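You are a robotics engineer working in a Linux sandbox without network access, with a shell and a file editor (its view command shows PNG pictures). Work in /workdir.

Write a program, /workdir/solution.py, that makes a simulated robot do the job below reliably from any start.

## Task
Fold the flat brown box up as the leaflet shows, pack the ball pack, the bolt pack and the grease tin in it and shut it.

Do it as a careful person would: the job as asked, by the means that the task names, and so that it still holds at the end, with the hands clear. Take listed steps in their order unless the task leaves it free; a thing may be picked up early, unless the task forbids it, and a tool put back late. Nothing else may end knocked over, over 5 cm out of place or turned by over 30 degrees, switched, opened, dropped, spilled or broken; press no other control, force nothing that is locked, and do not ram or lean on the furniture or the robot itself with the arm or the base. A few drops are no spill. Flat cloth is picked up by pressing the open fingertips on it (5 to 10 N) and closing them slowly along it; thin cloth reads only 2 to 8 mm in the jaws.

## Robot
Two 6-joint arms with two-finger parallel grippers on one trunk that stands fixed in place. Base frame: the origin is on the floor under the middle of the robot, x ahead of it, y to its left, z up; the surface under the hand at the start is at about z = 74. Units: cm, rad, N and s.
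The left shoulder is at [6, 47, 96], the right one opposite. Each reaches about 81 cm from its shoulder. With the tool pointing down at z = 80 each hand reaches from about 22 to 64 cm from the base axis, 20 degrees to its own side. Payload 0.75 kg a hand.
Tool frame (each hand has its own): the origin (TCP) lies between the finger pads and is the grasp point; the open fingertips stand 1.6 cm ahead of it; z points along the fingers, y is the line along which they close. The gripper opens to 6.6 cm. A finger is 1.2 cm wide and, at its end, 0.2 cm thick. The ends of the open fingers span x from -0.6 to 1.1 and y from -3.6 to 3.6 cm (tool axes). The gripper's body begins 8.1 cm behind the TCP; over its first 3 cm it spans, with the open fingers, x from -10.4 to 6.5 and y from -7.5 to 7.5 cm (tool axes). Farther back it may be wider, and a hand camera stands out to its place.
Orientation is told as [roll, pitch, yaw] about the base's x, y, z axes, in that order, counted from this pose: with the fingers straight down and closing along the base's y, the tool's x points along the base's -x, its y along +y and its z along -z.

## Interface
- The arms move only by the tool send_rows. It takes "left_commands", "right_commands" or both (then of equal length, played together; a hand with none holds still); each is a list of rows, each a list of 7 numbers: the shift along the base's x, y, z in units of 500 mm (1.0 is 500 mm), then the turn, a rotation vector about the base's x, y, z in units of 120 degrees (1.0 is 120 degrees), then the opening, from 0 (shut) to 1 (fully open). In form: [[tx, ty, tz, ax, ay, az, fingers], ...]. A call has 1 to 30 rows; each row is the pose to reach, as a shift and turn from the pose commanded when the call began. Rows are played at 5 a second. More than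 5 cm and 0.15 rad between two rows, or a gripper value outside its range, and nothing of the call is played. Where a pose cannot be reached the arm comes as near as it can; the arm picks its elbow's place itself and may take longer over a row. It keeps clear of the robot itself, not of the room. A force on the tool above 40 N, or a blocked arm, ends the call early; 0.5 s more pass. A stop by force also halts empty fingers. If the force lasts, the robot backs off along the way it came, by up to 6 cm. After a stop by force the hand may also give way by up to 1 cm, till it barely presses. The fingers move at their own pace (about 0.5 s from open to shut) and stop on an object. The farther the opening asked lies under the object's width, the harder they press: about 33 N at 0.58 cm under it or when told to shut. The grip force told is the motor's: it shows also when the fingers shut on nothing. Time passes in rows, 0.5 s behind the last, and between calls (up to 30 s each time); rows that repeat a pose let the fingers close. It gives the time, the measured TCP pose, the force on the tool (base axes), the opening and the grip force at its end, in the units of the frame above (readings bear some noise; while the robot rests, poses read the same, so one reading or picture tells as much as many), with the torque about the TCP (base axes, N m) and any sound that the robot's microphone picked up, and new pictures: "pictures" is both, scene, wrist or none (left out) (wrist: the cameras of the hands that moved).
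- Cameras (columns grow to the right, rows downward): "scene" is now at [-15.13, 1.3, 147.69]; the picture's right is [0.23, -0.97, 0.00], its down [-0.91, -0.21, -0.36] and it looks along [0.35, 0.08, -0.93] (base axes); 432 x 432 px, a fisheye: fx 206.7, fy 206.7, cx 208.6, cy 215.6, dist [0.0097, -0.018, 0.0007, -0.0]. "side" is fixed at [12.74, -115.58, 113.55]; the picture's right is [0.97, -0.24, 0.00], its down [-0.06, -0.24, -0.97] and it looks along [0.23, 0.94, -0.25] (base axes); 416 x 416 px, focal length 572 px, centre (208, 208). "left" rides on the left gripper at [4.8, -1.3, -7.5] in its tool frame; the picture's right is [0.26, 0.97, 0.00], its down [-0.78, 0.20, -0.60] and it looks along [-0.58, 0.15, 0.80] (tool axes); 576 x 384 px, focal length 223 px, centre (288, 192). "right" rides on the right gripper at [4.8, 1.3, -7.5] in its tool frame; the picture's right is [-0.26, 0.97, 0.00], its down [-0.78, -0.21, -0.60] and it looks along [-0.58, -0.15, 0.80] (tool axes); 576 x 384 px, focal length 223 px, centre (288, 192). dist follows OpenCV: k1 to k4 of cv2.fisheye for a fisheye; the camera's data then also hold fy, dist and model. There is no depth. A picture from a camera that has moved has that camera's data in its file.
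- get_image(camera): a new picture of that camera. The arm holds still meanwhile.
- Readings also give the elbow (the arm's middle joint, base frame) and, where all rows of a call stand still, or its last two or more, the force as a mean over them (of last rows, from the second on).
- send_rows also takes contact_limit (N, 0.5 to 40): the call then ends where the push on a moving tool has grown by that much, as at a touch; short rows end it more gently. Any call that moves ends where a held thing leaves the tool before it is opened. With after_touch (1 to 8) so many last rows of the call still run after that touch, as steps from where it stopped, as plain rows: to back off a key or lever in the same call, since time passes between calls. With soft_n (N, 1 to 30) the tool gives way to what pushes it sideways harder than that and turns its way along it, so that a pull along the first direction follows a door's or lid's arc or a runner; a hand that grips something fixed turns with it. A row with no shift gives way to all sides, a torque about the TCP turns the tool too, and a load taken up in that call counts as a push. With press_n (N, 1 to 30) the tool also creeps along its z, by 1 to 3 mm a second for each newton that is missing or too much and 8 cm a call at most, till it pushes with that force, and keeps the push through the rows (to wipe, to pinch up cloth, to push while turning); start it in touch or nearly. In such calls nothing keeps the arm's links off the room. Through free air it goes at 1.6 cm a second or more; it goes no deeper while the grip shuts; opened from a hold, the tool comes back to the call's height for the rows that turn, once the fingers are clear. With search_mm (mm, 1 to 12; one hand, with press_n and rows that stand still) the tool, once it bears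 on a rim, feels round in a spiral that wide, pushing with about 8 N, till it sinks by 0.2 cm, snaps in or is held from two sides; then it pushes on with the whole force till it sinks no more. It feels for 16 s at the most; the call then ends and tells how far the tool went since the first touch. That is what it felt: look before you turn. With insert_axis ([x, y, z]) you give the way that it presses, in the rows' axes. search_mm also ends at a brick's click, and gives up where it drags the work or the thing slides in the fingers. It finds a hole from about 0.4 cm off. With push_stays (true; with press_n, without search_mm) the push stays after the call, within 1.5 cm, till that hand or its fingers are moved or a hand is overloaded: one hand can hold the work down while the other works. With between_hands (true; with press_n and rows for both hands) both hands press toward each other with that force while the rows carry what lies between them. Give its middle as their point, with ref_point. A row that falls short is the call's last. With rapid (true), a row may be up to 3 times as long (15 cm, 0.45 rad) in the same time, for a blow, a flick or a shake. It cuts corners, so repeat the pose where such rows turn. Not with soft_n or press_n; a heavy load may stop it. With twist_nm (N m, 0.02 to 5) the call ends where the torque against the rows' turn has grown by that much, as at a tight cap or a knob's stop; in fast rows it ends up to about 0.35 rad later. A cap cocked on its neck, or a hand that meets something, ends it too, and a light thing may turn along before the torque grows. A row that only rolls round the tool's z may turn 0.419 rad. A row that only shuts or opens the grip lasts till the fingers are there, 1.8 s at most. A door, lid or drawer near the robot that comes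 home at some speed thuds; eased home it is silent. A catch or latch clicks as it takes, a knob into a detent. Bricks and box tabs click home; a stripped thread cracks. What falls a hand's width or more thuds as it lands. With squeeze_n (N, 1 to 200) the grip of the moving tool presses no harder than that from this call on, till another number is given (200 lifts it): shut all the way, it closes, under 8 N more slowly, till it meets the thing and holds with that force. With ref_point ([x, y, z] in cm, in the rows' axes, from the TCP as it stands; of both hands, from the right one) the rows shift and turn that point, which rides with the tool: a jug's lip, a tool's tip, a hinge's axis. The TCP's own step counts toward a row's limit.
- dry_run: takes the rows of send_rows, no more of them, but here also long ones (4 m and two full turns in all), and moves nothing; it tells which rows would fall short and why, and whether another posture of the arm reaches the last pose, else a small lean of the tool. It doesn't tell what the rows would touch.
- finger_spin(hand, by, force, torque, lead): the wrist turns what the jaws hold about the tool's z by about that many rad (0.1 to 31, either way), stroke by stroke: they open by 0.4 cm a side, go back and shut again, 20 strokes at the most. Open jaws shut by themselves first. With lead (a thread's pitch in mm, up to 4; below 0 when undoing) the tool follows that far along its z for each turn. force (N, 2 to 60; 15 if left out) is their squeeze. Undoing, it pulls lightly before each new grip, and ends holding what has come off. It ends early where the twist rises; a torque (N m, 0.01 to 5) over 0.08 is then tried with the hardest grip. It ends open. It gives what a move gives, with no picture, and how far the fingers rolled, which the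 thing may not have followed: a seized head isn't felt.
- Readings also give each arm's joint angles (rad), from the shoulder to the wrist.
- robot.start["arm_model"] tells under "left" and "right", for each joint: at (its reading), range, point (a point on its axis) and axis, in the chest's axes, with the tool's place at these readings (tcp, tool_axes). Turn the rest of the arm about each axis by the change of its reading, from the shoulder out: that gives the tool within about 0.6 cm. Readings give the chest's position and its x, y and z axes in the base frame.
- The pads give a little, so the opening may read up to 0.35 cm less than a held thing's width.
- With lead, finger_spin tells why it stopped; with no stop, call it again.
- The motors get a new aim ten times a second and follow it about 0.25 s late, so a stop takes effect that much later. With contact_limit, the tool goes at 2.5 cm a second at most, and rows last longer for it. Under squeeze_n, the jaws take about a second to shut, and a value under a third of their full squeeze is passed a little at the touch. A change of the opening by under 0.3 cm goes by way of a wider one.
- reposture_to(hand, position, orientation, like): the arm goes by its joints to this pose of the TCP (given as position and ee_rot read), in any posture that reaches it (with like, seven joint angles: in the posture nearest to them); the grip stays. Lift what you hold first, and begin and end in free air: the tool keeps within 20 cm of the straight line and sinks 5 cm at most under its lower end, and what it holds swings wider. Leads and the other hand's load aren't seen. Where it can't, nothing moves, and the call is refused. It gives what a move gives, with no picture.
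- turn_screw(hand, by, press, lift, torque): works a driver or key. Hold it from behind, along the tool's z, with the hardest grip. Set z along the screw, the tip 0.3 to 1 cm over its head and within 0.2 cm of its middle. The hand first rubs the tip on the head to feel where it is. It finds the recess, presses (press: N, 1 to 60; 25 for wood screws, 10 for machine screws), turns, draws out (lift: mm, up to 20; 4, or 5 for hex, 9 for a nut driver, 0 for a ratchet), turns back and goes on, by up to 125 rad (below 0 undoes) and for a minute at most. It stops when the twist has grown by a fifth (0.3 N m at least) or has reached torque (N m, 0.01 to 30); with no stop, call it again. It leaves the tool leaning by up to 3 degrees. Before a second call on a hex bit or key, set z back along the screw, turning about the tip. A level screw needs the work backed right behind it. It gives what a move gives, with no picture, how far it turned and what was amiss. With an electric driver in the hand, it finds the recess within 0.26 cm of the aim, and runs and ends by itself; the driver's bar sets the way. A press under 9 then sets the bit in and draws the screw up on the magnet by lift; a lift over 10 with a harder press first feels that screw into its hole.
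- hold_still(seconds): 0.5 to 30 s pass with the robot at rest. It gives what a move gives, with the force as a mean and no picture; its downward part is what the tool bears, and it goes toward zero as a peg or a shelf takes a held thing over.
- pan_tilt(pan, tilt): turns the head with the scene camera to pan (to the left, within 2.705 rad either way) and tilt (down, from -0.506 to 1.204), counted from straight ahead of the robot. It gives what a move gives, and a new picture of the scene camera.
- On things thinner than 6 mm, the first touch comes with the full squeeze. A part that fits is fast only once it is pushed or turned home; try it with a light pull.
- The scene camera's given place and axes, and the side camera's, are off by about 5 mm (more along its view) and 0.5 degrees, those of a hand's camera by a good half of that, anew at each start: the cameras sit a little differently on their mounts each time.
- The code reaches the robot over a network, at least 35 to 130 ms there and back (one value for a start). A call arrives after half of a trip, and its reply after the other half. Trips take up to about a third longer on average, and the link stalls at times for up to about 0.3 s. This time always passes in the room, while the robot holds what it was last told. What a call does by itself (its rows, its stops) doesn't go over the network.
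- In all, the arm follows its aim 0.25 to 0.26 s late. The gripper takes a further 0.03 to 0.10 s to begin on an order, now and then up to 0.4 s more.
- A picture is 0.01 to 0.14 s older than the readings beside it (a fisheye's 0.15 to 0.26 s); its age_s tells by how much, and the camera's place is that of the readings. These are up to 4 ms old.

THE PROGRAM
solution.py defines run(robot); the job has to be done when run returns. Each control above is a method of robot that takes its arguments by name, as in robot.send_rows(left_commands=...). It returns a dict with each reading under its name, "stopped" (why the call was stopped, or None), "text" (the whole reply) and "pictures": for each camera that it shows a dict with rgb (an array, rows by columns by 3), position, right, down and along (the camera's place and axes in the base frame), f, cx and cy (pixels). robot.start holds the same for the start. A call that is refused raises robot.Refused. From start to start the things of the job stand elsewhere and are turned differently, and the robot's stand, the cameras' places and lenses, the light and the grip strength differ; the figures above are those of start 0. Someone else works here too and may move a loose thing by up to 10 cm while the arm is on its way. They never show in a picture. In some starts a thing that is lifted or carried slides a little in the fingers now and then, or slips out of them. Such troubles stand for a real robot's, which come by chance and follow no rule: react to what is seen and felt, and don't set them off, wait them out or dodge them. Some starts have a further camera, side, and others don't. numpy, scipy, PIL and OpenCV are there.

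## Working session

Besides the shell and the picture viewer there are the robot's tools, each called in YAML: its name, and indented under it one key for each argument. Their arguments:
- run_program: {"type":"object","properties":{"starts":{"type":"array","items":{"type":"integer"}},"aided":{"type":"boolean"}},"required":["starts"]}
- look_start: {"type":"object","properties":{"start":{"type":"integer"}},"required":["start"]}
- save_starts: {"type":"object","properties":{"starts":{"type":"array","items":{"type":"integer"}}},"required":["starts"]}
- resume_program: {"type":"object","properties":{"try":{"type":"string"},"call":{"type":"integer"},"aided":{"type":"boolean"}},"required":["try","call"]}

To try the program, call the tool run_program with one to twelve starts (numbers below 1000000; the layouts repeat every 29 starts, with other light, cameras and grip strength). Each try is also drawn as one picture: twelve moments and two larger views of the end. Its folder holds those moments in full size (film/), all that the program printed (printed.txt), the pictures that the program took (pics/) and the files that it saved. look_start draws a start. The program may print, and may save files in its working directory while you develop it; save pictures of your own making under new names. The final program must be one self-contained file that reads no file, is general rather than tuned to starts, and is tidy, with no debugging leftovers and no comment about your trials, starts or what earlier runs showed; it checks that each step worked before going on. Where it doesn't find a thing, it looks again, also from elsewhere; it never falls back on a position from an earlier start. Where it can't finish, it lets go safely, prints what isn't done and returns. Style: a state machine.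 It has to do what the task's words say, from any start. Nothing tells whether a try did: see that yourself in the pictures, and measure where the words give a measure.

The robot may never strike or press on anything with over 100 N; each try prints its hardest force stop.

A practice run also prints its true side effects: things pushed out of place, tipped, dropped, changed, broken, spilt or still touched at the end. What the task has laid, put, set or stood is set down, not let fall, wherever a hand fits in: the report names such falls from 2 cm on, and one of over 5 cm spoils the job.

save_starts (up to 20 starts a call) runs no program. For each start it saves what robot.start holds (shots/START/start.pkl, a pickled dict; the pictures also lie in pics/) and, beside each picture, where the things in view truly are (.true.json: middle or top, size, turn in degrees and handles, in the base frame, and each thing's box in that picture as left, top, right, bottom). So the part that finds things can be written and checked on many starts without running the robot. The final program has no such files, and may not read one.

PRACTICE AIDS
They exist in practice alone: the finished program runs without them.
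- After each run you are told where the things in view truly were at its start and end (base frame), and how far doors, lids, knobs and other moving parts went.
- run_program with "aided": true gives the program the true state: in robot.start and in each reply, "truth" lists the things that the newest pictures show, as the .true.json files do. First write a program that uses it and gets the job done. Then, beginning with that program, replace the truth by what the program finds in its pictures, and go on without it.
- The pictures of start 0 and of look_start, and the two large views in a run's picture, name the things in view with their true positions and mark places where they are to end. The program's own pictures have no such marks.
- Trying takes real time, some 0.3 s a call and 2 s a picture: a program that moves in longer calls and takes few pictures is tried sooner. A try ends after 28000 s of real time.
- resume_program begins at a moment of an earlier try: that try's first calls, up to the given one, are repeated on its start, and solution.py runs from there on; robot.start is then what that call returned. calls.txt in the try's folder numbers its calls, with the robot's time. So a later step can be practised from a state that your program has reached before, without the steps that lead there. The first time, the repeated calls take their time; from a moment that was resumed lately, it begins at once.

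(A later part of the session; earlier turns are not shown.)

run_program:
  starts: [136,137,139,140,143,116,118,120,123,125,129,134]
  aided: true

```text
start 136: the program ran to its end; ended at 753 s after 396 calls; force stops 0; side effects: none; picture: runs/073_start136/film.png
truly, at the start (base frame, cm): flat brown box middle [43.7, -23.2, 74.1], turned 156.0 degrees; ball pack middle [66.2, 11.2, 75.0], turned 110.0 degrees; flat brown box inside top [43.7, -23.4, 74.3], turned 156.0 degrees; bolt pack middle [52.9, -0.8, 75.0], turned 49.0 degrees; grease tin middle [56.5, 10.2, 75.0], turned -149.0 degrees; flat brown box right side middle [33.4, -18.6, 74.1], turned to -0.0 degrees (shut 90.0, open 0.0); flat brown box right back ear middle [29.0, -28.4, 74.1], turned to 0.0 degrees (shut 90.0, open 0.0); flat brown box right front ear middle [37.8, -8.8, 74.1], turned to -0.0 degrees (shut 90.0, open 0.0); flat brown box back wall middle [39.3, -33.1, 74.1], turned to -0.0 degrees (shut 90.0, open 0.0); flat brown box front wall middle [48.1, -13.3, 74.1], turned to -0.0 degrees (shut 90.0, open 0.0); flat brown box wall top middle [49.3, -10.6, 74.1], turned to -0.0 degrees (shut 90.0, open 0.0); flat brown box left side middle [54.1, -27.8, 74.1], turned to -0.0 degrees (shut 90.0, open 0.0); flat brown box inner wall middle [50.5, -7.9, 74.1], turned to -0.0 degrees (shut 90.0, open 0.0); flat brown box right lid wing middle [25.7, -38.7, 74.1], turned to 0.0 degrees (shut 90.0, open 0.0); flat brown box left back ear middle [49.7, -37.6, 74.1], turned to 0.0 degrees (shut 90.0, open 0.0); flat brown box lid middle [35.2, -42.5, 74.1], turned to -0.0 degrees (shut 90.0, open 0.0)
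truly, at the end (base frame, cm): flat brown box middle [37.7, 5.0, 74.1], turned 179.0 degrees; ball pack middle [34.8, 7.7, 75.3], turned 89.0 degrees; flat brown box inside top [37.7, 4.8, 74.3], turned 179.0 degrees; bolt pack middle [61.8, 0.1, 75.0], turned 37.0 degrees; grease tin middle [56.4, 25.4, 75.0], turned 150.0 degrees; flat brown box lid flap middle [37.1, -18.5, 88.6], turned to 81.7 degrees (shut 90.0, open 0.0); flat brown box left side middle [46.3, 4.8, 76.8], turned to 90.0 degrees (shut 90.0, open 0.0); flat brown box left front ear middle [43.6, 12.7, 76.8], turned to 89.6 degrees (shut 90.0, open 0.0); flat brown box right lid wing middle [28.3, -12.4, 83.7], turned to 67.9 degrees (shut 90.0, open 0.0); flat brown box lid middle [37.3, -13.5, 82.0], turned to -0.1 degrees (shut 90.0, open 0.0); flat brown box left back ear middle [43.2, -3.2, 76.8], turned to 86.1 degrees (shut 90.0, open 0.0); flat brown box left lid wing middle [46.2, -12.8, 83.7], turned to 68.0 degrees (shut 90.0, open 0.0); flat brown box wall top middle [37.9, 12.8, 79.5], turned to 88.9 degrees (shut 90.0, open 0.0); flat brown box inner wall middle [37.9, 12.4, 76.9], turned to 90.4 degrees (shut 90.0, open 0.0); flat brown box front wall middle [37.9, 13.1, 76.8], turned to 89.5 degrees (shut 90.0, open 0.0); glue stick middle [80.0, 6.0, 78.8], turned -90.0 degrees
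truly, parts that move: flat brown box right side turns from 90 (shut) to 0 (open) degrees: -0 at the start, -0.9 to 152.8 on the way, 89.5 at the end; flat brown box right back ear turns from 90 (shut) to 0 (open) degrees: 0 at the start, -52.1 to 144.7 on the way, 85.5 at the end; flat brown box right front ear turns from 90 (shut) to 0 (open) degrees: -0 at the start, -52.1 to 144.9 on the way, 89.6 at the end; flat brown box back wall turns from 90 (shut) to 0 (open) degrees: -0 at the start, -1.3 to 86.4 on the way, 37.4 at the end; flat brown box front wall turns from 90 (shut) to 0 (open) degrees: -0 at the start, -0.9 to 90.5 on the way, 89.5 at the end; flat brown box wall top turns from 90 (shut) to 0 (open) degrees: -0 at the start, -0.6 to 96.9 on the way, 88.9 at the end; flat brown box left side turns from 90 (shut) to 0 (open) degrees: -0 at the start, -0 to 158 on the way, 90 at the end; flat brown box inner wall turns from 90 (shut) to 0 (open) degrees: -0 at the start, -0 to 109.2 on the way, 90.4 at the end
Trouble in 'clear the way': a hand fell short
Trouble in 'pack the bolt pack': a hand fell short
Trouble in 'pack the bolt pack': a hand fell short
Trouble in 'pack the bolt pack': a hand fell short
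Trouble in 'pack the bolt pack': a hand fell short
Not done: pack the bolt pack, pack the grease tin, tip the lid over, tuck in the wings, tuck in the flap, press the lid shut, take the hands away and see that it stays shut

start 137: the program ran to its end; ended at 726 s after 399 calls; force stops 0; side effects: none; picture: runs/073_start137/film.png
truly, at the start (base frame, cm): flat brown box middle [43.5, -19.5, 74.1], turned 161.0 degrees; ball pack middle [44.4, 12.3, 75.0], turned 61.0 degrees; flat brown box inside top [43.4, -19.7, 74.3], turned 161.0 degrees; bolt pack middle [51.4, 23.3, 75.0], turned -80.0 degrees; grease tin middle [54.1, 11.0, 75.0], turned -128.0 degrees; flat brown box right front ear middle [36.3, -5.7, 74.1], turned to -0.0 degrees (shut 90.0, open 0.0); flat brown box inner wall middle [48.9, -3.7, 74.1], turned to 0.0 degrees (shut 90.0, open 0.0); flat brown box right side middle [32.8, -15.9, 74.1], turned to -0.0 degrees (shut 90.0, open 0.0); flat brown box right back ear middle [29.3, -26.0, 74.2], turned to 0.0 degrees (shut 90.0, open 0.0); flat brown box wall top middle [47.9, -6.5, 74.1], turned to 0.0 degrees (shut 90.0, open 0.0); flat brown box front wall middle [47.0, -9.3, 74.1], turned to -0.0 degrees (shut 90.0, open 0.0); flat brown box back wall middle [40.0, -29.8, 74.1], turned to -0.0 degrees (shut 90.0, open 0.0); flat brown box right lid wing middle [26.8, -36.5, 74.1], turned to 0.0 degrees (shut 90.0, open 0.0); flat brown box lid middle [36.6, -39.5, 74.1], turned to 0.0 degrees (shut 90.0, open 0.0); flat brown box left side middle [54.2, -23.2, 74.1], turned to -0.0 degrees (shut 90.0, open 0.0); flat brown box left back ear middle [50.7, -33.4, 74.2], turned to 0.0 degrees (shut 90.0,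 open 0.0)
truly, at the end (base frame, cm): flat brown box middle [38.4, -3.4, 74.1], turned -174.0 degrees; ball pack middle [35.3, -1.0, 75.3], turned 96.0 degrees; flat brown box inside top [38.5, -3.6, 74.3], turned -174.0 degrees; bolt pack middle [41.4, -0.5, 75.3], turned -84.0 degrees; grease tin middle [38.8, -7.0, 75.3], turned -138.0 degrees; flat brown box wall top middle [37.6, 4.4, 79.5], turned to 89.0 degrees (shut 90.0, open 0.0); flat brown box front wall middle [37.6, 4.8, 76.8], turned to 89.5 degrees (shut 90.0, open 0.0); flat brown box right back ear middle [33.6, -11.8, 76.8], turned to 90.0 degrees (shut 90.0, open 0.0); flat brown box back wall middle [39.3, -11.5, 76.8], turned to 90.5 degrees (shut 90.0, open 0.0); flat brown box inner wall middle [37.6, 4.0, 76.8], turned to 90.2 degrees (shut 90.0, open 0.0); flat brown box left front ear middle [43.3, 5.0, 76.8], turned to 89.6 degrees (shut 90.0, open 0.0); flat brown box lid flap middle [37.7, 3.7, 76.6], turned to 88.2 degrees (shut 90.0, open 0.0); flat brown box right front ear middle [31.9, 3.8, 76.8], turned to 89.6 degrees (shut 90.0, open 0.0); flat brown box left back ear middle [45.0, -10.5, 76.8], turned to 90.0 degrees (shut 90.0, open 0.0); flat brown box lid middle [38.5, -3.8, 79.1], turned to 92.0 degrees (shut 90.0, open 0.0); flat brown box right lid wing middle [30.3, -4.5, 77.1], turned to 88.0 degrees (shut 90.0, open 0.0)
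truly, parts that move: flat brown box right front ear turns from 90 (shut) to 0 (open) degrees: -0 at the start, -54.4 to 144.2 on the way, 89.6 at the end; flat brown box inner wall turns from 90 (shut) to 0 (open) degrees: 0 at the start, 0 to 109.1 on the way, 90.2 at the end; flat brown box right side turns from 90 (shut) to 0 (open) degrees: -0 at the start, -0 to 153.5 on the way, 89.5 at the end; flat brown box right back ear turns from 90 (shut) to 0 (open) degrees: 0 at the start, -54.3 to 144.6 on the way, 90 at the end; flat brown box wall top turns from 90 (shut) to 0 (open) degrees: 0 at the start, -0.3 to 96.8 on the way, 89 at the end; flat brown box front wall turns from 90 (shut) to 0 (open) degrees: -0 at the start, -0.1 to 90.5 on the way, 89.5 at the end; flat brown box back wall turns from 90 (shut) to 0 (open) degrees: -0 at the start, -2 to 90.5 on the way, 90.5 at the end; flat brown box right lid wing turns from 90 (shut) to 0 (open) degrees: 0 at the start, 0 to 117 on the way, 88 at the end
The box is folded, packed and shut.

start 139: the program ran to its end; ended at 723 s after 372 calls; force stops 0; side effects: none; picture: runs/073_start139/film.png
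truly, at the start (base frame, cm): flat brown box middle [39.8, -19.7, 74.1], turned 176.0 degrees; ball pack middle [29.0, 14.4, 75.0], turned 83.0 degrees; flat brown box inside top [39.8, -19.9, 74.3], turned 176.0 degrees; bolt pack middle [55.1, 12.4, 75.0], turned -121.0 degrees; grease tin middle [44.1, 22.3, 75.0], turned 108.0 degrees; flat brown box right side middle [28.5, -19.0, 74.1], turned to -0.0 degrees (shut 90.0, open 0.0); flat brown box right front ear middle [29.2, -8.2, 74.1], turned to -0.0 degrees (shut 90.0, open 0.0); flat brown box front wall middle [40.5, -8.9, 74.1], turned to -0.0 degrees (shut 90.0, open 0.0); flat brown box inner wall middle [40.9, -3.0, 74.1], turned to -0.0 degrees (shut 90.0, open 0.0); flat brown box wall top middle [40.7, -5.9, 74.1], turned to -0.0 degrees (shut 90.0, open 0.0); flat brown box right back ear middle [27.8, -29.7, 74.1], turned to 0.0 degrees (shut 90.0, open 0.0); flat brown box back wall middle [39.1, -30.5, 74.1], turned to -0.0 degrees (shut 90.0, open 0.0); flat brown box left side middle [51.1, -20.4, 74.1], turned to -0.0 degrees (shut 90.0, open 0.0); flat brown box left front ear middle [51.7, -9.7, 74.1], turned to -0.0 degrees (shut 90.0, open 0.0); leaflet middle [64.4, -18.7, 87.3], turned -92.0 degrees; flat brown box left back ear middle [50.4, -31.2, 74.1], turned to 0.0 degrees (shut 90.0, open 0.0)
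truly, at the end (base frame, cm): flat brown box middle [37.7, -3.9, 74.1], turned -178.0 degrees; ball pack middle [34.6, -0.8, 75.3], turned 91.0 degrees; flat brown box inside top [37.7, -4.1, 74.3], turned -178.0 degrees; bolt pack middle [40.8, -1.1, 75.3], turned -88.0 degrees; grease tin middle [37.7, -7.4, 75.3], turned 110.0 degrees; flat brown box wall top middle [37.4, 3.9, 79.5], turned to 88.3 degrees (shut 90.0, open 0.0); flat brown box back wall middle [38.0, -12.0, 76.8], turned to 90.4 degrees (shut 90.0, open 0.0); flat brown box front wall middle [37.4, 4.3, 76.8], turned to 89.5 degrees (shut 90.0, open 0.0); flat brown box right back ear middle [32.2, -11.9, 76.8], turned to 90.0 degrees (shut 90.0, open 0.0); flat brown box inner wall middle [37.4, 3.6, 76.9], turned to 90.9 degrees (shut 90.0, open 0.0); flat brown box right front ear middle [31.7, 3.7, 76.8], turned to 89.6 degrees (shut 90.0, open 0.0); flat brown box left front ear middle [43.1, 4.1, 76.8], turned to 89.6 degrees (shut 90.0, open 0.0); flat brown box lid flap middle [37.4, 3.2, 76.6], turned to 88.2 degrees (shut 90.0, open 0.0); flat brown box left back ear middle [43.7, -11.5, 76.8], turned to 90.0 degrees (shut 90.0, open 0.0); leaflet middle [64.4, -18.7, 87.3], turned -92.0 degrees; flat brown box lid middle [37.7, -4.4, 79.1], turned to 92.0 degrees (shut 90.0, open 0.0)
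truly, parts that move: flat brown box right side turns from 90 (shut) to 0 (open) degrees: -0 at the start, -0 to 153.5 on the way, 89.5 at the end; flat brown box right front ear turns from 90 (shut) to 0 (open) degrees: -0 at the start, -54.5 to 145.2 on the way, 89.6 at the end; flat brown box front wall turns from 90 (shut) to 0 (open) degrees: -0 at the start, -0.1 to 90.5 on the way, 89.5 at the end; flat brown box inner wall turns from 90 (shut) to 0 (open) degrees: -0 at the start, -0 to 101.8 on the way, 90.9 at the end; flat brown box wall top turns from 90 (shut) to 0 (open) degrees: -0 at the start, -0.3 to 96.5 on the way, 88.3 at the end; flat brown box right back ear turns from 90 (shut) to 0 (open) degrees: 0 at the start, -54.5 to 144.8 on the way, 90 at the end; flat brown box back wall turns from 90 (shut) to 0 (open) degrees: -0 at the start, -2 to 90.5 on the way, 90.4 at the end; flat brown box left side turns from 90 (shut) to 0 (open) degrees: -0 at the start, -0 to 158.4 on the way, 89.5 at the end
The box is folded, packed and shut.

start 140: the program ran to its end; ended at 716 s after 399 calls; force stops 0; side effects: none; picture: runs/073_start140/film.png
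truly, at the start (base frame, cm): flat brown box middle [29.1, -10.4, 74.1], turned 178.0 degrees; ball pack middle [37.6, 21.3, 75.0], turned -36.0 degrees; flat brown box inside top [29.1, -10.6, 74.3], turned 178.0 degrees; bolt pack middle [28.4, 16.9, 75.0], turned 145.0 degrees; grease tin middle [48.0, 25.9, 75.0], turned -176.0 degrees; flat brown box left side middle [40.4, -10.9, 74.1], turned to -0.0 degrees (shut 90.0, open 0.0); flat brown box front wall middle [29.5, 0.4, 74.1], turned to -0.0 degrees (shut 90.0, open 0.0); flat brown box left front ear middle [40.8, -0.1, 74.1], turned to -0.0 degrees (shut 90.0, open 0.0); flat brown box inner wall middle [29.7, 6.3, 74.1], turned to -0.0 degrees (shut 90.0, open 0.0); flat brown box back wall middle [28.6, -21.3, 74.1], turned to -0.0 degrees (shut 90.0, open 0.0); flat brown box left back ear middle [39.9, -21.6, 74.1], turned to 0.0 degrees (shut 90.0, open 0.0); flat brown box wall top middle [29.6, 3.4, 74.1], turned to -0.0 degrees (shut 90.0, open 0.0); leaflet middle [59.7, -14.0, 87.3], turned -90.0 degrees; flat brown box lid middle [28.2, -31.5, 74.1], turned to 0.0 degrees (shut 90.0, open 0.0); flat brown box left lid wing middle [38.4, -32.3, 74.1], turned to 0.0 degrees (shut 90.0, open 0.0); glue stick middle [65.0, 16.0, 78.8], turned -90.0 degrees
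truly, at the end (base frame, cm): flat brown box middle [38.2, -3.3, 74.1], turned -174.0 degrees; ball pack middle [35.1, -1.1, 75.3], turned -85.0 degrees; flat brown box inside top [38.2, -3.5, 74.3], turned -174.0 degrees; bolt pack middle [41.1, -0.3, 75.3], turned 94.0 degrees; grease tin middle [38.8, -6.8, 75.3], turned -171.0 degrees; flat brown box wall top middle [37.3, 4.5, 79.5], turned to 89.2 degrees (shut 90.0, open 0.0); flat brown box front wall middle [37.3, 4.8, 76.8], turned to 89.5 degrees (shut 90.0, open 0.0); flat brown box left front ear middle [43.0, 5.1, 76.8], turned to 89.6 degrees (shut 90.0, open 0.0); flat brown box inner wall middle [37.4, 4.1, 76.8], turned to 90.0 degrees (shut 90.0, open 0.0); flat brown box back wall middle [39.1, -11.4, 76.8], turned to 90.5 degrees (shut 90.0, open 0.0); flat brown box lid flap middle [37.4, 3.8, 76.6], turned to 88.2 degrees (shut 90.0, open 0.0); masking tape middle [62.0, 29.0, 75.2], turned -90.0 degrees; flat brown box left back ear middle [44.8, -10.5, 76.8], turned to 90.0 degrees (shut 90.0, open 0.0); stapler arm middle [63.5, -49.1, 78.1], turned to -0.0 degrees (shut 0.0, open 9.0); leaflet middle [59.8, -14.0, 87.3], turned -90.0 degrees; glue stick middle [65.0, 16.0, 78.8], turned -90.0 degrees
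truly, parts that move: flat brown box left side turns from 90 (shut) to 0 (open) degrees: -0 at the start, -0 to 158.2 on the way, 89.8 at the end; flat brown box front wall turns from 90 (shut) to 0 (open) degrees: -0 at the start, -0.6 to 90.5 on the way, 89.5 at the end; flat brown box left front ear turns from 90 (shut) to 0 (open) degrees: -0 at the start, -69.3 to 144.9 on the way, 89.6 at the end; flat brown box inner wall turns from 90 (shut) to 0 (open) degrees: -0 at the start, -0 to 109.7 on the way, 90 at the end; flat brown box back wall turns from 90 (shut) to 0 (open) degrees: -0 at the start, -1.9 to 90.5 on the way, 90.5 at the end; flat brown box left back ear turns from 90 (shut) to 0 (open) degrees: 0 at the start, -67.3 to 145.7 on the way, 90 at the end; flat brown box wall top turns from 90 (shut) to 0 (open) degrees: -0 at the start, -0.8 to 96.6 on the way, 89.2 at the end; flat brown box lid turns from 90 (shut) to 0 (open) degrees: 0 at the start, -3.3 to 92 on the way, 92 at the end
The box is folded, packed and shut.

start 143: the program ran to its end; ended at 698 s after 371 calls; force stops 0; side effects: none; picture: runs/073_start143/film.png
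truly, at the start (base frame, cm): flat brown box middle [39.2, -19.1, 74.1], turned -167.0 degrees; ball pack middle [30.9, 19.4, 75.0], turned 7.0 degrees; flat brown box inside top [39.3, -19.3, 74.3], turned -167.0 degrees; bolt pack middle [48.7, 10.9, 75.0], turned -26.0 degrees; grease tin middle [48.8, 1.8, 75.0], turned -12.0 degrees; flat brown box right front ear middle [25.7, -11.2, 74.1], turned to -0.0 degrees (shut 90.0, open 0.0); flat brown box front wall middle [36.7, -8.6, 74.1], turned to -0.0 degrees (shut 90.0, open 0.0); flat brown box right side middle [28.2, -21.7, 74.1], turned to 0.0 degrees (shut 90.0, open 0.0); flat brown box wall top middle [36.0, -5.6, 74.1], turned to -0.0 degrees (shut 90.0, open 0.0); flat brown box inner wall middle [35.3, -2.8, 74.1], turned to -0.0 degrees (shut 90.0, open 0.0); flat brown box right back ear middle [30.7, -32.2, 74.1], turned to 0.0 degrees (shut 90.0, open 0.0); flat brown box left front ear middle [47.7, -6.0, 74.1], turned to -0.0 degrees (shut 90.0, open 0.0); flat brown box back wall middle [41.7, -29.6, 74.1], turned to -0.0 degrees (shut 90.0, open 0.0); flat brown box left side middle [50.2, -16.5, 74.1], turned to -0.0 degrees (shut 90.0, open 0.0); flat brown box left back ear middle [52.7, -26.9, 74.1], turned to 0.0 degrees (shut 90.0, open 0.0); flat brown box lid middle [44.1, -39.6, 74.1], turned to 0.0 degrees (shut 90.0, open 0.0)
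truly, at the end (base frame, cm): flat brown box middle [39.0, -3.7, 74.1], turned -175.0 degrees; ball pack middle [36.0, -1.2, 75.3], turned -86.0 degrees; flat brown box inside top [39.0, -3.8, 74.3], turned -175.0 degrees; bolt pack middle [42.1, -0.8, 75.3], turned -87.0 degrees; grease tin middle [39.4, -7.2, 75.3], turned -23.0 degrees; flat brown box wall top middle [38.4, 4.2, 79.5], turned to 88.9 degrees (shut 90.0, open 0.0); flat brown box front wall middle [38.3, 4.5, 76.8], turned to 89.5 degrees (shut 90.0, open 0.0); flat brown box right back ear middle [33.9, -11.9, 76.8], turned to 90.0 degrees (shut 90.0, open 0.0); flat brown box back wall middle [39.7, -11.8, 76.8], turned to 90.4 degrees (shut 90.0, open 0.0); flat brown box inner wall middle [38.4, 3.8, 76.9], turned to 90.3 degrees (shut 90.0, open 0.0); flat brown box left front ear middle [44.1, 4.6, 76.8], turned to 89.6 degrees (shut 90.0, open 0.0); flat brown box right front ear middle [32.7, 3.7, 76.8], turned to 89.6 degrees (shut 90.0, open 0.0); flat brown box lid flap middle [38.4, 3.4, 76.6], turned to 88.2 degrees (shut 90.0, open 0.0); flat brown box left back ear middle [45.4, -11.0, 76.8], turned to 90.0 degrees (shut 90.0, open 0.0); leaflet middle [69.7, -24.0, 87.3], turned -90.0 degrees; flat brown box lid middle [39.0, -4.1, 79.1], turned to 92.0 degrees (shut 90.0, open 0.0)
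truly, parts that move: flat brown box right front ear turns from 90 (shut) to 0 (open) degrees: -0 at the start, -55.7 to 144.5 on the way, 89.6 at the end; flat brown box front wall turns from 90 (shut) to 0 (open) degrees: -0 at the start, -0.1 to 90.5 on the way, 89.5 at the end; flat brown box right side turns from 90 (shut) to 0 (open) degrees: 0 at the start, 0 to 153.9 on the way, 89.5 at the end; flat brown box wall top turns from 90 (shut) to 0 (open) degrees: -0 at the start, -0.3 to 96.9 on the way, 88.9 at the end; flat brown box inner wall turns from 90 (shut) to 0 (open) degrees: -0 at the start, -0 to 109.5 on the way, 90.3 at the end; flat brown box right back ear turns from 90 (shut) to 0 (open) degrees: 0 at the start, -55.7 to 145 on the way, 90 at the end; flat brown box left front ear turns from 90 (shut) to 0 (open) degrees: -0 at the start, -70.5 to 145.7 on the way, 89.6 at the end; flat brown box back wall turns from 90 (shut) to 0 (open) degrees: -0 at the start, -0.9 to 90.5 on the way, 90.4 at the end
The box is folded, packed and shut.

start 116: the program ran to its end; ended at 681 s after 358 calls; force stops 0; side effects: none; picture: runs/073_start116/film.png
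truly, at the start (base frame, cm): flat brown box middle [39.0, -2.7, 74.1], turned 152.0 degrees; ball pack middle [36.6, 17.8, 75.0], turned -179.0 degrees; flat brown box inside top [38.9, -2.8, 74.3], turned 152.0 degrees; bolt pack middle [42.8, 33.6, 75.0], turned -44.0 degrees; grease tin middle [50.2, 20.5, 75.0], turned -164.0 degrees; flat brown box back wall middle [33.9, -12.2, 74.1], turned to -0.0 degrees (shut 90.0, open 0.0); flat brown box right back ear middle [24.0, -6.9, 74.1], turned to 0.0 degrees (shut 90.0, open 0.0); flat brown box right side middle [29.0, 2.7, 74.1], turned to -0.0 degrees (shut 90.0, open 0.0); flat brown box left back ear middle [44.0, -17.5, 74.1], turned to 0.0 degrees (shut 90.0, open 0.0); flat brown box left side middle [49.0, -8.0, 74.1], turned to -0.0 degrees (shut 90.0, open 0.0); flat brown box lid middle [29.1, -21.3, 74.1], turned to -0.0 degrees (shut 90.0, open 0.0); flat brown box front wall middle [44.1, 6.9, 74.1], turned to -0.0 degrees (shut 90.0, open 0.0); flat brown box right lid wing middle [19.9, -16.8, 74.1], turned to 0.0 degrees (shut 90.0, open 0.0); flat brown box right front ear middle [34.1, 12.1, 74.1], turned to -0.0 degrees (shut 90.0, open 0.0); flat brown box left lid wing middle [38.0, -26.4, 74.1], turned to 0.0 degrees (shut 90.0, open 0.0); flat brown box wall top middle [45.5, 9.5, 74.1], turned to -0.0 degrees (shut 90.0, open 0.0)
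truly, at the end (base frame, cm): flat brown box middle [38.3, -3.8, 74.1], turned -175.0 degrees; ball pack middle [35.3, -1.2, 75.3], turned 93.0 degrees; flat brown box inside top [38.3, -4.0, 74.3], turned -175.0 degrees; bolt pack middle [41.4, -1.0, 75.3], turned -86.0 degrees; grease tin middle [38.6, -7.3, 75.3], turned -160.0 degrees; flat brown box wall top middle [37.7, 4.0, 79.5], turned to 89.2 degrees (shut 90.0, open 0.0); flat brown box front wall middle [37.7, 4.4, 76.8], turned to 89.5 degrees (shut 90.0, open 0.0); flat brown box right back ear middle [33.3, -12.0, 76.8], turned to 90.0 degrees (shut 90.0, open 0.0); flat brown box back wall middle [39.0, -11.9, 76.8], turned to 90.4 degrees (shut 90.0, open 0.0); flat brown box inner wall middle [37.7, 3.7, 76.8], turned to 90.0 degrees (shut 90.0, open 0.0); flat brown box left front ear middle [43.4, 4.5, 76.8], turned to 89.6 degrees (shut 90.0, open 0.0); flat brown box lid flap middle [37.8, 3.3, 76.6], turned to 88.2 degrees (shut 90.0, open 0.0); flat brown box right front ear middle [32.0, 3.6, 76.8], turned to 89.6 degrees (shut 90.0, open 0.0); flat brown box left back ear middle [44.7, -11.1, 76.8], turned to 90.0 degrees (shut 90.0, open 0.0); flat brown box lid middle [38.4, -4.2, 79.1], turned to 92.0 degrees (shut 90.0, open 0.0); flat brown box right lid wing middle [30.1, -4.7, 77.1], turned to 88.0 degrees (shut 90.0, open 0.0)
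truly, parts that move: flat brown box back wall turns from 90 (shut) to 0 (open) degrees: -0 at the start, -1.1 to 90.5 on the way, 90.4 at the end; flat brown box right back ear turns from 90 (shut) to 0 (open) degrees: 0 at the start, -54 to 145.8 on the way, 90 at the end; flat brown box right side turns from 90 (shut) to 0 (open) degrees: -0 at the start, -0 to 153.4 on the way, 89.7 at the end; flat brown box left back ear turns from 90 (shut) to 0 (open) degrees: 0 at the start, -66.7 to 145.6 on the way, 90 at the end; flat brown box left side turns from 90 (shut) to 0 (open) degrees: -0 at the start, -0 to 158.4 on the way, 89.9 at the end; flat brown box lid turns from 90 (shut) to 0 (open) degrees: -0 at the start, -2.8 to 92 on the way, 92 at the end; flat brown box front wall turns from 90 (shut) to 0 (open) degrees: -0 at the start, -1.6 to 90.5 on the way, 89.5 at the end; flat brown box right lid wing turns from 90 (shut) to 0 (open) degrees: 0 at the start, 0 to 117 on the way, 88 at the end
The box is folded, packed and shut.

start 118: the program ran to its end; ended at 674 s after 362 calls; force stops 0; side effects: none; picture: runs/073_start118/film.png
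truly, at the start (base frame, cm): flat brown box middle [40.1, -5.7, 74.1], turned -174.0 degrees; ball pack middle [46.1, 25.2, 75.0], turned -84.0 degrees; flat brown box inside top [40.1, -5.9, 74.3], turned -174.0 degrees; bolt pack middle [58.5, 23.0, 75.0], turned -61.0 degrees; grease tin middle [33.4, 19.5, 75.0], turned -3.0 degrees; flat brown box right side middle [28.9, -6.8, 74.1], turned to -0.0 degrees (shut 90.0, open 0.0); flat brown box right back ear middle [29.9, -17.5, 74.1], turned to 0.0 degrees (shut 90.0, open 0.0); flat brown box back wall middle [41.2, -16.5, 74.1], turned to -0.0 degrees (shut 90.0, open 0.0); flat brown box right front ear middle [27.8, 3.9, 74.1], turned to -0.0 degrees (shut 90.0, open 0.0); flat brown box front wall middle [39.1, 5.1, 74.1], turned to -0.0 degrees (shut 90.0, open 0.0); flat brown box wall top middle [38.8, 8.1, 74.1], turned to -0.0 degrees (shut 90.0, open 0.0); flat brown box left side middle [51.4, -4.6, 74.1], turned to -0.0 degrees (shut 90.0, open 0.0); flat brown box inner wall middle [38.5, 11.0, 74.1], turned to -0.0 degrees (shut 90.0, open 0.0); flat brown box left back ear middle [52.4, -15.3, 74.1], turned to 0.0 degrees (shut 90.0, open 0.0); flat brown box left front ear middle [50.3, 6.1, 74.1], turned to -0.0 degrees (shut 90.0, open 0.0); flat brown box right lid wing middle [32.1, -28.1, 74.1], turned to 0.0 degrees (shut 90.0, open 0.0)
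truly, at the end (base frame, cm): flat brown box middle [38.0, -3.7, 74.1], turned -174.0 degrees; ball pack middle [34.7, -1.3, 75.3], turned -85.0 degrees; flat brown box inside top [38.0, -3.9, 74.3], turned -174.0 degrees; bolt pack middle [40.8, -0.7, 75.3], turned -86.0 degrees; grease tin middle [38.2, -7.2, 75.3], turned 0.0 degrees; flat brown box wall top middle [37.2, 4.1, 79.5], turned to 88.3 degrees (shut 90.0, open 0.0); flat brown box front wall middle [37.1, 4.4, 76.8], turned to 89.5 degrees (shut 90.0, open 0.0); flat brown box right back ear middle [33.0, -12.1, 76.8], turned to 90.0 degrees (shut 90.0, open 0.0); flat brown box left front ear middle [42.9, 4.6, 76.8], turned to 89.6 degrees (shut 90.0, open 0.0); flat brown box inner wall middle [37.2, 3.7, 76.9], turned to 90.9 degrees (shut 90.0, open 0.0); flat brown box back wall middle [38.8, -11.8, 76.8], turned to 90.4 degrees (shut 90.0, open 0.0); flat brown box lid flap middle [37.2, 3.4, 76.6], turned to 88.2 degrees (shut 90.0, open 0.0); flat brown box right front ear middle [31.5, 3.5, 76.8], turned to 89.6 degrees (shut 90.0, open 0.0); flat brown box left back ear middle [44.4, -10.9, 76.8], turned to 90.0 degrees (shut 90.0, open 0.0); flat brown box lid middle [38.0, -4.2, 79.1], turned to 92.0 degrees (shut 90.0, open 0.0); flat brown box right lid wing middle [29.7, -4.8, 77.1], turned to 88.0 degrees (shut 90.0, open 0.0)
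truly, parts that move: flat brown box right side turns from 90 (shut) to 0 (open) degrees: -0 at the start, -0 to 153.6 on the way, 89.5 at the end; flat brown box right back ear turns from 90 (shut) to 0 (open) degrees: 0 at the start, -54.7 to 145 on the way, 90 at the end; flat brown box back wall turns from 90 (shut) to 0 (open) degrees: -0 at the start, -1 to 90.5 on the way, 90.4 at the end; flat brown box right front ear turns from 90 (shut) to 0 (open) degrees: -0 at the start, -54.7 to 145.1 on the way, 89.6 at the end; flat brown box front wall turns from 90 (shut) to 0 (open) degrees: -0 at the start, -0 to 90.5 on the way, 89.5 at the end; flat brown box wall top turns from 90 (shut) to 0 (open) degrees: -0 at the start, -0.3 to 97.1 on the way, 88.3 at the end; flat brown box left side turns from 90 (shut) to 0 (open) degrees: -0 at the start, -0 to 158.2 on the way, 89.5 at the end; flat brown box inner wall turns from 90 (shut) to 0 (open) degrees: -0 at the start, -0 to 104.2 on the way, 90.9 at the end
The box is folded, packed and shut.

start 120: the program ran to its end; ended at 696 s after 381 calls; force stops 0; side effects: none; picture: runs/073_start120/film.png
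truly, at the start (base frame, cm): flat brown box middle [36.9, -10.9, 74.1], turned 172.0 degrees; ball pack middle [32.3, 12.2, 75.0], turned -5.0 degrees; flat brown box inside top [36.8, -11.1, 74.3], turned 172.0 degrees; bolt pack middle [45.7, 21.0, 75.0], turned -79.0 degrees; grease tin middle [52.1, 8.5, 75.0], turned 5.0 degrees; flat brown box inner wall middle [39.2, 5.7, 74.1], turned to -0.0 degrees (shut 90.0, open 0.0); flat brown box wall top middle [38.8, 2.8, 74.1], turned to -0.0 degrees (shut 90.0, open 0.0); flat brown box back wall middle [35.4, -21.6, 74.1], turned to -0.0 degrees (shut 90.0, open 0.0); flat brown box right side middle [25.7, -9.3, 74.1], turned to -0.0 degrees (shut 90.0, open 0.0); flat brown box right back ear middle [24.2, -20.0, 74.1], turned to 0.0 degrees (shut 90.0, open 0.0); flat brown box front wall middle [38.4, -0.2, 74.1], turned to -0.0 degrees (shut 90.0, open 0.0); flat brown box right front ear middle [27.2, 1.3, 74.1], turned to -0.0 degrees (shut 90.0, open 0.0); flat brown box left side middle [48.1, -12.5, 74.1], turned to -0.0 degrees (shut 90.0, open 0.0); flat brown box left back ear middle [46.6, -23.1, 74.1], turned to 0.0 degrees (shut 90.0, open 0.0); flat brown box lid middle [33.9, -31.8, 74.1], turned to 0.0 degrees (shut 90.0, open 0.0); flat brown box left front ear middle [49.5, -1.8, 74.1], turned to -0.0 degrees (shut 90.0, open 0.0)
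truly, at the end (base frame, cm): flat brown box middle [38.5, -3.1, 74.1], turned -176.0 degrees; ball pack middle [35.4, -0.5, 75.3], turned -86.0 degrees; flat brown box inside top [38.5, -3.3, 74.3], turned -176.0 degrees; bolt pack middle [41.6, 0.1, 75.3], turned -87.0 degrees; grease tin middle [38.8, -6.4, 75.3], turned -7.0 degrees; flat brown box wall top middle [37.9, 4.7, 79.5], turned to 88.9 degrees (shut 90.0, open 0.0); flat brown box front wall middle [37.8, 5.1, 76.8], turned to 89.5 degrees (shut 90.0, open 0.0); flat brown box inner wall middle [37.9, 4.3, 76.9], turned to 90.4 degrees (shut 90.0, open 0.0); flat brown box left front ear middle [43.6, 5.1, 76.8], turned to 89.6 degrees (shut 90.0, open 0.0); flat brown box back wall middle [39.1, -11.2, 76.8], turned to 90.4 degrees (shut 90.0, open 0.0); flat brown box lid flap middle [37.9, 4.0, 76.6], turned to 88.2 degrees (shut 90.0, open 0.0); flat brown box left back ear middle [44.8, -10.5, 76.8], turned to 90.0 degrees (shut 90.0, open 0.0); leaflet middle [64.7, -19.0, 87.3], turned -90.0 degrees; masking tape middle [67.0, 24.0, 75.2], turned -90.0 degrees; flat brown box lid middle [38.5, -3.6, 79.1], turned to 92.0 degrees (shut 90.0, open 0.0); flat brown box left lid wing middle [46.7, -2.7, 77.1], turned to 88.1 degrees (shut 90.0, open 0.0)
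truly, parts that move: flat brown box inner wall turns from 90 (shut) to 0 (open) degrees: -0 at the start, -0 to 108.8 on the way, 90.4 at the end; flat brown box wall top turns from 90 (shut) to 0 (open) degrees: -0 at the start, -0.3 to 97.3 on the way, 88.9 at the end; flat brown box back wall turns from 90 (shut) to 0 (open) degrees: -0 at the start, -2 to 90.5 on the way, 90.4 at the end; flat brown box right side turns from 90 (shut) to 0 (open) degrees: -0 at the start, -0 to 155 on the way, 89.7 at the end; flat brown box right back ear turns from 90 (shut) to 0 (open) degrees: 0 at the start, -59.3 to 145.1 on the way, 89.6 at the end; flat brown box front wall turns from 90 (shut) to 0 (open) degrees: -0 at the start, -0.9 to 90.5 on the way, 89.5 at the end; flat brown box right front ear turns from 90 (shut) to 0 (open) degrees: -0 at the start, -59.4 to 144.8 on the way, 89.6 at the end; flat brown box left side turns from 90 (shut) to 0 (open) degrees: -0 at the start, -0 to 158.6 on the way, 89.9 at the end
The box is folded, packed and shut.

start 123: the program ran to its end; ended at 668 s after 359 calls; force stops 0; side effects: none; picture: runs/073_start123/film.png
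truly, at the start (base frame, cm): flat brown box middle [44.0, -11.6, 74.1], turned -177.0 degrees; ball pack middle [36.9, 14.0, 75.0], turned -167.0 degrees; flat brown box inside top [44.0, -11.7, 74.3], turned -177.0 degrees; bolt pack middle [49.2, 21.2, 75.0], turned 132.0 degrees; grease tin middle [59.3, 20.9, 75.0], turned 164.0 degrees; flat brown box right side middle [32.7, -12.1, 74.1], turned to 0.0 degrees (shut 90.0, open 0.0); flat brown box right back ear middle [33.2, -22.9, 74.1], turned to 0.0 degrees (shut 90.0, open 0.0); flat brown box right front ear middle [32.1, -1.4, 74.1], turned to -0.0 degrees (shut 90.0, open 0.0); flat brown box back wall middle [44.5, -22.4, 74.1], turned to -0.0 degrees (shut 90.0, open 0.0); flat brown box front wall middle [43.4, -0.8, 74.1], turned to -0.0 degrees (shut 90.0, open 0.0); flat brown box right lid wing middle [34.8, -33.5, 74.1], turned to 0.0 degrees (shut 90.0, open 0.0); flat brown box wall top middle [43.3, 2.2, 74.1], turned to -0.0 degrees (shut 90.0, open 0.0); flat brown box inner wall middle [43.1, 5.2, 74.1], turned to -0.0 degrees (shut 90.0, open 0.0); flat brown box lid middle [45.0, -32.7, 74.1], turned to 0.0 degrees (shut 90.0, open 0.0); flat brown box left side middle [55.3, -11.0, 74.1], turned to -0.0 degrees (shut 90.0, open 0.0); flat brown box left back ear middle [55.8, -21.7, 74.1], turned to 0.0 degrees (shut 90.0, open 0.0)
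truly, at the end (base frame, cm): flat brown box middle [38.8, -3.9, 74.1], turned -175.0 degrees; ball pack middle [35.9, -1.4, 75.3], turned 95.0 degrees; flat brown box inside top [38.8, -4.1, 74.3], turned -175.0 degrees; bolt pack middle [41.7, -0.5, 75.3], turned 95.0 degrees; grease tin middle [39.1, -6.9, 75.3], turned 123.0 degrees; flat brown box wall top middle [38.1, 3.9, 79.5], turned to 89.5 degrees (shut 90.0, open 0.0); flat brown box right back ear middle [33.8, -12.2, 76.8], turned to 90.0 degrees (shut 90.0, open 0.0); flat brown box front wall middle [38.0, 4.3, 76.8], turned to 89.5 degrees (shut 90.0, open 0.0); flat brown box back wall middle [39.6, -12.0, 76.8], turned to 90.4 degrees (shut 90.0, open 0.0); flat brown box inner wall middle [38.1, 3.6, 76.8], turned to 89.7 degrees (shut 90.0, open 0.0); flat brown box left front ear middle [43.8, 4.5, 76.8], turned to 89.6 degrees (shut 90.0, open 0.0); flat brown box right front ear middle [32.4, 3.4, 76.8], turned to 89.6 degrees (shut 90.0, open 0.0); flat brown box lid flap middle [38.1, 3.2, 76.6], turned to 88.2 degrees (shut 90.0, open 0.0); flat brown box left back ear middle [45.2, -11.1, 76.8], turned to 90.0 degrees (shut 90.0, open 0.0); flat brown box lid middle [38.8, -4.3, 79.1], turned to 92.0 degrees (shut 90.0, open 0.0); flat brown box right lid wing middle [30.6, -4.9, 77.1], turned to 88.0 degrees (shut 90.0, open 0.0)
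truly, parts that move: flat brown box right side turns from 90 (shut) to 0 (open) degrees: 0 at the start, -0.8 to 153.1 on the way, 89.5 at the end; flat brown box right back ear turns from 90 (shut) to 0 (open) degrees: 0 at the start, -53.1 to 144.5 on the way, 90 at the end; flat brown box right front ear turns from 90 (shut) to 0 (open) degrees: -0 at the start, -53.1 to 144.7 on the way, 89.6 at the end; flat brown box back wall turns from 90 (shut) to 0 (open) degrees: -0 at the start, -0.8 to 90.5 on the way, 90.4 at the end; flat brown box front wall turns from 90 (shut) to 0 (open) degrees: -0 at the start, -2 to 90.5 on the way, 89.5 at the end; flat brown box right lid wing turns from 90 (shut) to 0 (open) degrees: 0 at the start, 0 to 117 on the way, 88 at the end; flat brown box wall top turns from 90 (shut) to 0 (open) degrees: -0 at the start, -0.3 to 97.1 on the way, 89.5 at the end; flat brown box inner wall turns from 90 (shut) to 0 (open) degrees: -0 at the start, -0 to 109.4 on the way, 89.7 at the end
The box is folded, packed and shut.

start 125: the program ran to its end; ended at 693 s after 382 calls; force stops 0; side effects: none; picture: runs/073_start125/film.png
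truly, at the start (base frame, cm): flat brown box middle [38.0, -3.5, 74.1], turned 160.0 degrees; ball pack middle [28.5, 35.3, 75.0], turned 146.0 degrees; flat brown box inside top [37.9, -3.6, 74.3], turned 160.0 degrees; bolt pack middle [51.1, 26.3, 75.0], turned 105.0 degrees; grease tin middle [29.0, 19.8, 75.0], turned -34.0 degrees; flat brown box right side middle [27.3, 0.4, 74.1], turned to -0.0 degrees (shut 90.0, open 0.0); flat brown box right front ear middle [31.0, 10.5, 74.1], turned to -0.0 degrees (shut 90.0, open 0.0); flat brown box right back ear middle [23.7, -9.7, 74.1], turned to 0.0 degrees (shut 90.0, open 0.0); flat brown box front wall middle [41.7, 6.7, 74.1], turned to -0.0 degrees (shut 90.0, open 0.0); flat brown box back wall middle [34.3, -13.6, 74.1], turned to -0.0 degrees (shut 90.0, open 0.0); flat brown box wall top middle [42.7, 9.5, 74.1], turned to -0.0 degrees (shut 90.0, open 0.0); flat brown box inner wall middle [43.7, 12.3, 74.1], turned to -0.0 degrees (shut 90.0, open 0.0); flat brown box left side middle [48.6, -7.3, 74.1], turned to -0.0 degrees (shut 90.0, open 0.0); flat brown box right lid wing middle [21.0, -20.1, 74.1], turned to 0.0 degrees (shut 90.0, open 0.0); flat brown box left front ear middle [52.3, 2.8, 74.1], turned to -0.0 degrees (shut 90.0, open 0.0); flat brown box left back ear middle [44.9, -17.4, 74.1], turned to 0.0 degrees (shut 90.0, open 0.0)
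truly, at the end (base frame, cm): flat brown box middle [38.8, -3.9, 74.1], turned -175.0 degrees; ball pack middle [35.7, -1.3, 75.3], turned 95.0 degrees; flat brown box inside top [38.8, -4.1, 74.3], turned -175.0 degrees; bolt pack middle [41.8, -1.0, 75.3], turned 94.0 degrees; grease tin middle [39.2, -7.3, 75.3], turned -29.0 degrees; flat brown box wall top middle [38.1, 3.9, 79.5], turned to 87.3 degrees (shut 90.0, open 0.0); flat brown box right back ear middle [33.8, -12.2, 76.8], turned to 90.0 degrees (shut 90.0, open 0.0); flat brown box front wall middle [38.1, 4.3, 76.8], turned to 89.5 degrees (shut 90.0, open 0.0); flat brown box back wall middle [39.6, -12.0, 76.8], turned to 90.5 degrees (shut 90.0, open 0.0); flat brown box inner wall middle [38.1, 3.6, 76.9], turned to 91.9 degrees (shut 90.0, open 0.0); flat brown box left front ear middle [43.8, 4.4, 76.8], turned to 89.6 degrees (shut 90.0, open 0.0); flat brown box right front ear middle [32.4, 3.4, 76.8], turned to 89.6 degrees (shut 90.0, open 0.0); flat brown box lid flap middle [38.2, 3.2, 76.6], turned to 88.3 degrees (shut 90.0, open 0.0); flat brown box left back ear middle [45.2, -11.1, 76.8], turned to 90.0 degrees (shut 90.0, open 0.0); stapler arm middle [68.5, -39.1, 78.1], turned to -0.0 degrees (shut 0.0, open 9.0); flat brown box lid middle [38.9, -4.3, 79.1], turned to 92.0 degrees (shut 90.0, open 0.0)
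truly, parts that move: flat brown box right side turns from 90 (shut) to 0 (open) degrees: -0 at the start, -0 to 152.5 on the way, 89.5 at the end; flat brown box right front ear turns from 90 (shut) to 0 (open) degrees: -0 at the start, -50.9 to 144.5 on the way, 89.6 at the end; flat brown box right back ear turns from 90 (shut) to 0 (open) degrees: 0 at the start, -50.9 to 144.8 on the way, 90 at the end; flat brown box front wall turns from 90 (shut) to 0 (open) degrees: -0 at the start, -0.1 to 90.5 on the way, 89.5 at the end; flat brown box back wall turns from 90 (shut) to 0 (open) degrees: -0 at the start, -1 to 90.5 on the way, 90.5 at the end; flat brown box wall top turns from 90 (shut) to 0 (open) degrees: -0 at the start, -0.2 to 97.4 on the way, 87.3 at the end; flat brown box inner wall turns from 90 (shut) to 0 (open) degrees: -0 at the start, -0 to 108.9 on the way, 91.9 at the end; flat brown box left side turns from 90 (shut) to 0 (open) degrees: -0 at the start, -0 to 158.1 on the way, 89.7 at the end
The box is folded, packed and shut.

start 129: the program ran to its end; ended at 716 s after 375 calls; force stops 0; side effects: none; picture: runs/073_start129/film.png
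truly, at the start (base frame, cm): flat brown box middle [44.3, -8.2, 74.1], turned -166.0 degrees; ball pack middle [34.7, 23.8, 75.0], turned -27.0 degrees; flat brown box inside top [44.3, -8.4, 74.3], turned -166.0 degrees; bolt pack middle [55.9, 14.5, 75.0], turned 144.0 degrees; grease tin middle [59.9, 22.9, 75.0], turned 67.0 degrees; flat brown box right side middle [33.3, -11.0, 74.1], turned to 0.0 degrees (shut 90.0, open 0.0); flat brown box right front ear middle [30.7, -0.5, 74.1], turned to -0.0 degrees (shut 90.0, open 0.0); flat brown box front wall middle [41.6, 2.3, 74.1], turned to -0.0 degrees (shut 90.0, open 0.0); flat brown box right back ear middle [36.0, -21.4, 74.1], turned to 0.0 degrees (shut 90.0, open 0.0); flat brown box wall top middle [40.9, 5.2, 74.1], turned to -0.0 degrees (shut 90.0, open 0.0); flat brown box inner wall middle [40.1, 8.1, 74.1], turned to -0.0 degrees (shut 90.0, open 0.0); flat brown box back wall middle [46.9, -18.7, 74.1], turned to -0.0 degrees (shut 90.0, open 0.0); flat brown box left side middle [55.2, -5.4, 74.1], turned to -0.0 degrees (shut 90.0, open 0.0); flat brown box left front ear middle [52.6, 5.0, 74.1], turned to -0.0 degrees (shut 90.0, open 0.0); flat brown box right lid wing middle [39.6, -31.5, 74.1], turned to 0.0 degrees (shut 90.0, open 0.0); flat brown box left back ear middle [57.9, -15.8, 74.1], turned to 0.0 degrees (shut 90.0, open 0.0)
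truly, at the end (base frame, cm): flat brown box middle [39.4, -3.3, 74.1], turned -176.0 degrees; ball pack middle [35.9, -0.7, 75.3], turned -87.0 degrees; flat brown box inside top [39.4, -3.5, 74.3], turned -176.0 degrees; bolt pack middle [42.3, -0.1, 75.3], turned 93.0 degrees; grease tin middle [39.6, -7.1, 75.3], turned 57.0 degrees; flat brown box wall top middle [38.8, 4.5, 79.5], turned to 88.5 degrees (shut 90.0, open 0.0); flat brown box front wall middle [38.8, 4.9, 76.8], turned to 89.5 degrees (shut 90.0, open 0.0); flat brown box inner wall middle [38.8, 4.1, 76.9], turned to 90.7 degrees (shut 90.0, open 0.0); flat brown box left front ear middle [44.5, 5.0, 76.8], turned to 89.6 degrees (shut 90.0, open 0.0); flat brown box right front ear middle [33.1, 4.1, 76.8], turned to 89.6 degrees (shut 90.0, open 0.0); flat brown box lid flap middle [38.8, 3.8, 76.6], turned to 88.2 degrees (shut 90.0, open 0.0); flat brown box right back ear middle [34.3, -11.5, 76.8], turned to 90.0 degrees (shut 90.0, open 0.0); flat brown box back wall middle [40.0, -11.4, 76.8], turned to 90.5 degrees (shut 90.0, open 0.0); flat brown box left back ear middle [45.7, -10.7, 76.8], turned to 90.0 degrees (shut 90.0, open 0.0); flat brown box lid middle [39.4, -3.8, 79.1], turned to 92.0 degrees (shut 90.0, open 0.0); flat brown box left lid wing middle [47.6, -2.9, 77.1], turned to 88.0 degrees (shut 90.0, open 0.0)
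truly, parts that move: flat brown box right side turns from 90 (shut) to 0 (open) degrees: 0 at the start, -0.2 to 153.1 on the way, 89.5 at the end; flat brown box right front ear turns from 90 (shut) to 0 (open) degrees: -0 at the start, -52.9 to 144.8 on the way, 89.6 at the end; flat brown box front wall turns from 90 (shut) to 0 (open) degrees: -0 at the start, -0.1 to 90.5 on the way, 89.5 at the end; flat brown box right back ear turns from 90 (shut) to 0 (open) degrees: 0 at the start, -52.9 to 144.8 on the way, 90 at the end; flat brown box wall top turns from 90 (shut) to 0 (open) degrees: -0 at the start, -0.3 to 97 on the way, 88.5 at the end; flat brown box inner wall turns from 90 (shut) to 0 (open) degrees: -0 at the start, -0 to 109.5 on the way, 90.7 at the end; flat brown box back wall turns from 90 (shut) to 0 (open) degrees: -0 at the start, -1 to 90.5 on the way, 90.5 at the end; flat brown box left side turns from 90 (shut) to 0 (open) degrees: -0 at the start, -0 to 158 on the way, 89.5 at the end
Trouble in 'fold the near wing': the near wing isn't up
The box is folded, packed and shut.

start 134: the program ran to its end; ended at 681 s after 360 calls; force stops 0; side effects: none; picture: runs/073_start134/film.png
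truly, at the start (base frame, cm): flat brown box middle [45.2, -8.1, 74.1], turned -172.0 degrees; ball pack middle [33.9, 22.5, 75.0], turned -78.0 degrees; flat brown box inside top [45.2, -8.3, 74.3], turned -172.0 degrees; bolt pack middle [39.7, 14.8, 75.0], turned -101.0 degrees; grease tin middle [61.4, 27.2, 75.0], turned 112.0 degrees; flat brown box right side middle [34.0, -9.7, 74.1], turned to -0.0 degrees (shut 90.0, open 0.0); flat brown box inner wall middle [42.8, 8.5, 74.1], turned to -0.0 degrees (shut 90.0, open 0.0); flat brown box right front ear middle [32.5, 0.9, 74.1], turned to -0.0 degrees (shut 90.0, open 0.0); flat brown box wall top middle [43.2, 5.6, 74.1], turned to -0.0 degrees (shut 90.0, open 0.0); flat brown box right back ear middle [35.5, -20.3, 74.1], turned to 0.0 degrees (shut 90.0, open 0.0); flat brown box front wall middle [43.7, 2.6, 74.1], turned to -0.0 degrees (shut 90.0, open 0.0); flat brown box back wall middle [46.7, -18.8, 74.1], turned to -0.0 degrees (shut 90.0, open 0.0); flat brown box left front ear middle [54.9, 4.1, 74.1], turned to -0.0 degrees (shut 90.0, open 0.0); flat brown box left side middle [56.4, -6.5, 74.1], turned to -0.0 degrees (shut 90.0, open 0.0); flat brown box right lid wing middle [38.1, -30.8, 74.1], turned to 0.0 degrees (shut 90.0, open 0.0); flat brown box lid middle [48.2, -29.0, 74.1], turned to 0.0 degrees (shut 90.0, open 0.0)
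truly, at the end (base frame, cm): flat brown box middle [38.1, -3.3, 74.1], turned -175.0 degrees; ball pack middle [35.3, -0.8, 75.3], turned -86.0 degrees; flat brown box inside top [38.1, -3.4, 74.3], turned -175.0 degrees; bolt pack middle [41.4, -0.7, 75.3], turned -84.0 degrees; grease tin middle [38.6, -7.0, 75.3], turned 85.0 degrees; flat brown box wall top middle [37.5, 4.5, 79.5], turned to 89.1 degrees (shut 90.0, open 0.0); flat brown box front wall middle [37.5, 4.9, 76.8], turned to 89.5 degrees (shut 90.0, open 0.0); flat brown box inner wall middle [37.5, 4.2, 76.8], turned to 90.1 degrees (shut 90.0, open 0.0); flat brown box left front ear middle [43.2, 5.0, 76.8], turned to 89.6 degrees (shut 90.0, open 0.0); flat brown box right front ear middle [31.8, 4.1, 76.8], turned to 89.6 degrees (shut 90.0, open 0.0); flat brown box lid flap middle [37.5, 3.8, 76.6], turned to 88.2 degrees (shut 90.0, open 0.0); flat brown box right back ear middle [33.1, -11.5, 76.8], turned to 90.0 degrees (shut 90.0, open 0.0); flat brown box back wall middle [38.8, -11.4, 76.8], turned to 90.4 degrees (shut 90.0, open 0.0); flat brown box left back ear middle [44.5, -10.6, 76.8], turned to 90.0 degrees (shut 90.0, open 0.0); flat brown box lid middle [38.2, -3.7, 79.1], turned to 92.0 degrees (shut 90.0, open 0.0); flat brown box left lid wing middle [46.4, -2.8, 77.1], turned to 88.0 degrees (shut 90.0, open 0.0)
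truly, parts that move: flat brown box right side turns from 90 (shut) to 0 (open) degrees: -0 at the start, -0.2 to 152.9 on the way, 89.5 at the end; flat brown box inner wall turns from 90 (shut) to 0 (open) degrees: -0 at the start, -0 to 108.8 on the way, 90.1 at the end; flat brown box right front ear turns from 90 (shut) to 0 (open) degrees: -0 at the start, -52.5 to 144.4 on the way, 89.6 at the end; flat brown box wall top turns from 90 (shut) to 0 (open) degrees: -0 at the start, -0.3 to 97.3 on the way, 89.1 at the end; flat brown box right back ear turns from 90 (shut) to 0 (open) degrees: 0 at the start, -52.5 to 144.7 on the way, 90 at the end; flat brown box front wall turns from 90 (shut) to 0 (open) degrees: -0 at the start, -0.3 to 90.5 on the way, 89.5 at the end; flat brown box back wall turns from 90 (shut) to 0 (open) degrees: -0 at the start, -1.2 to 90.5 on the way, 90.4 at the end; flat brown box left front ear turns from 90 (shut) to 0 (open) degrees: -0 at the start, -67.9 to 145.7 on the way, 89.6 at the end
The box is folded, packed and shut.
```

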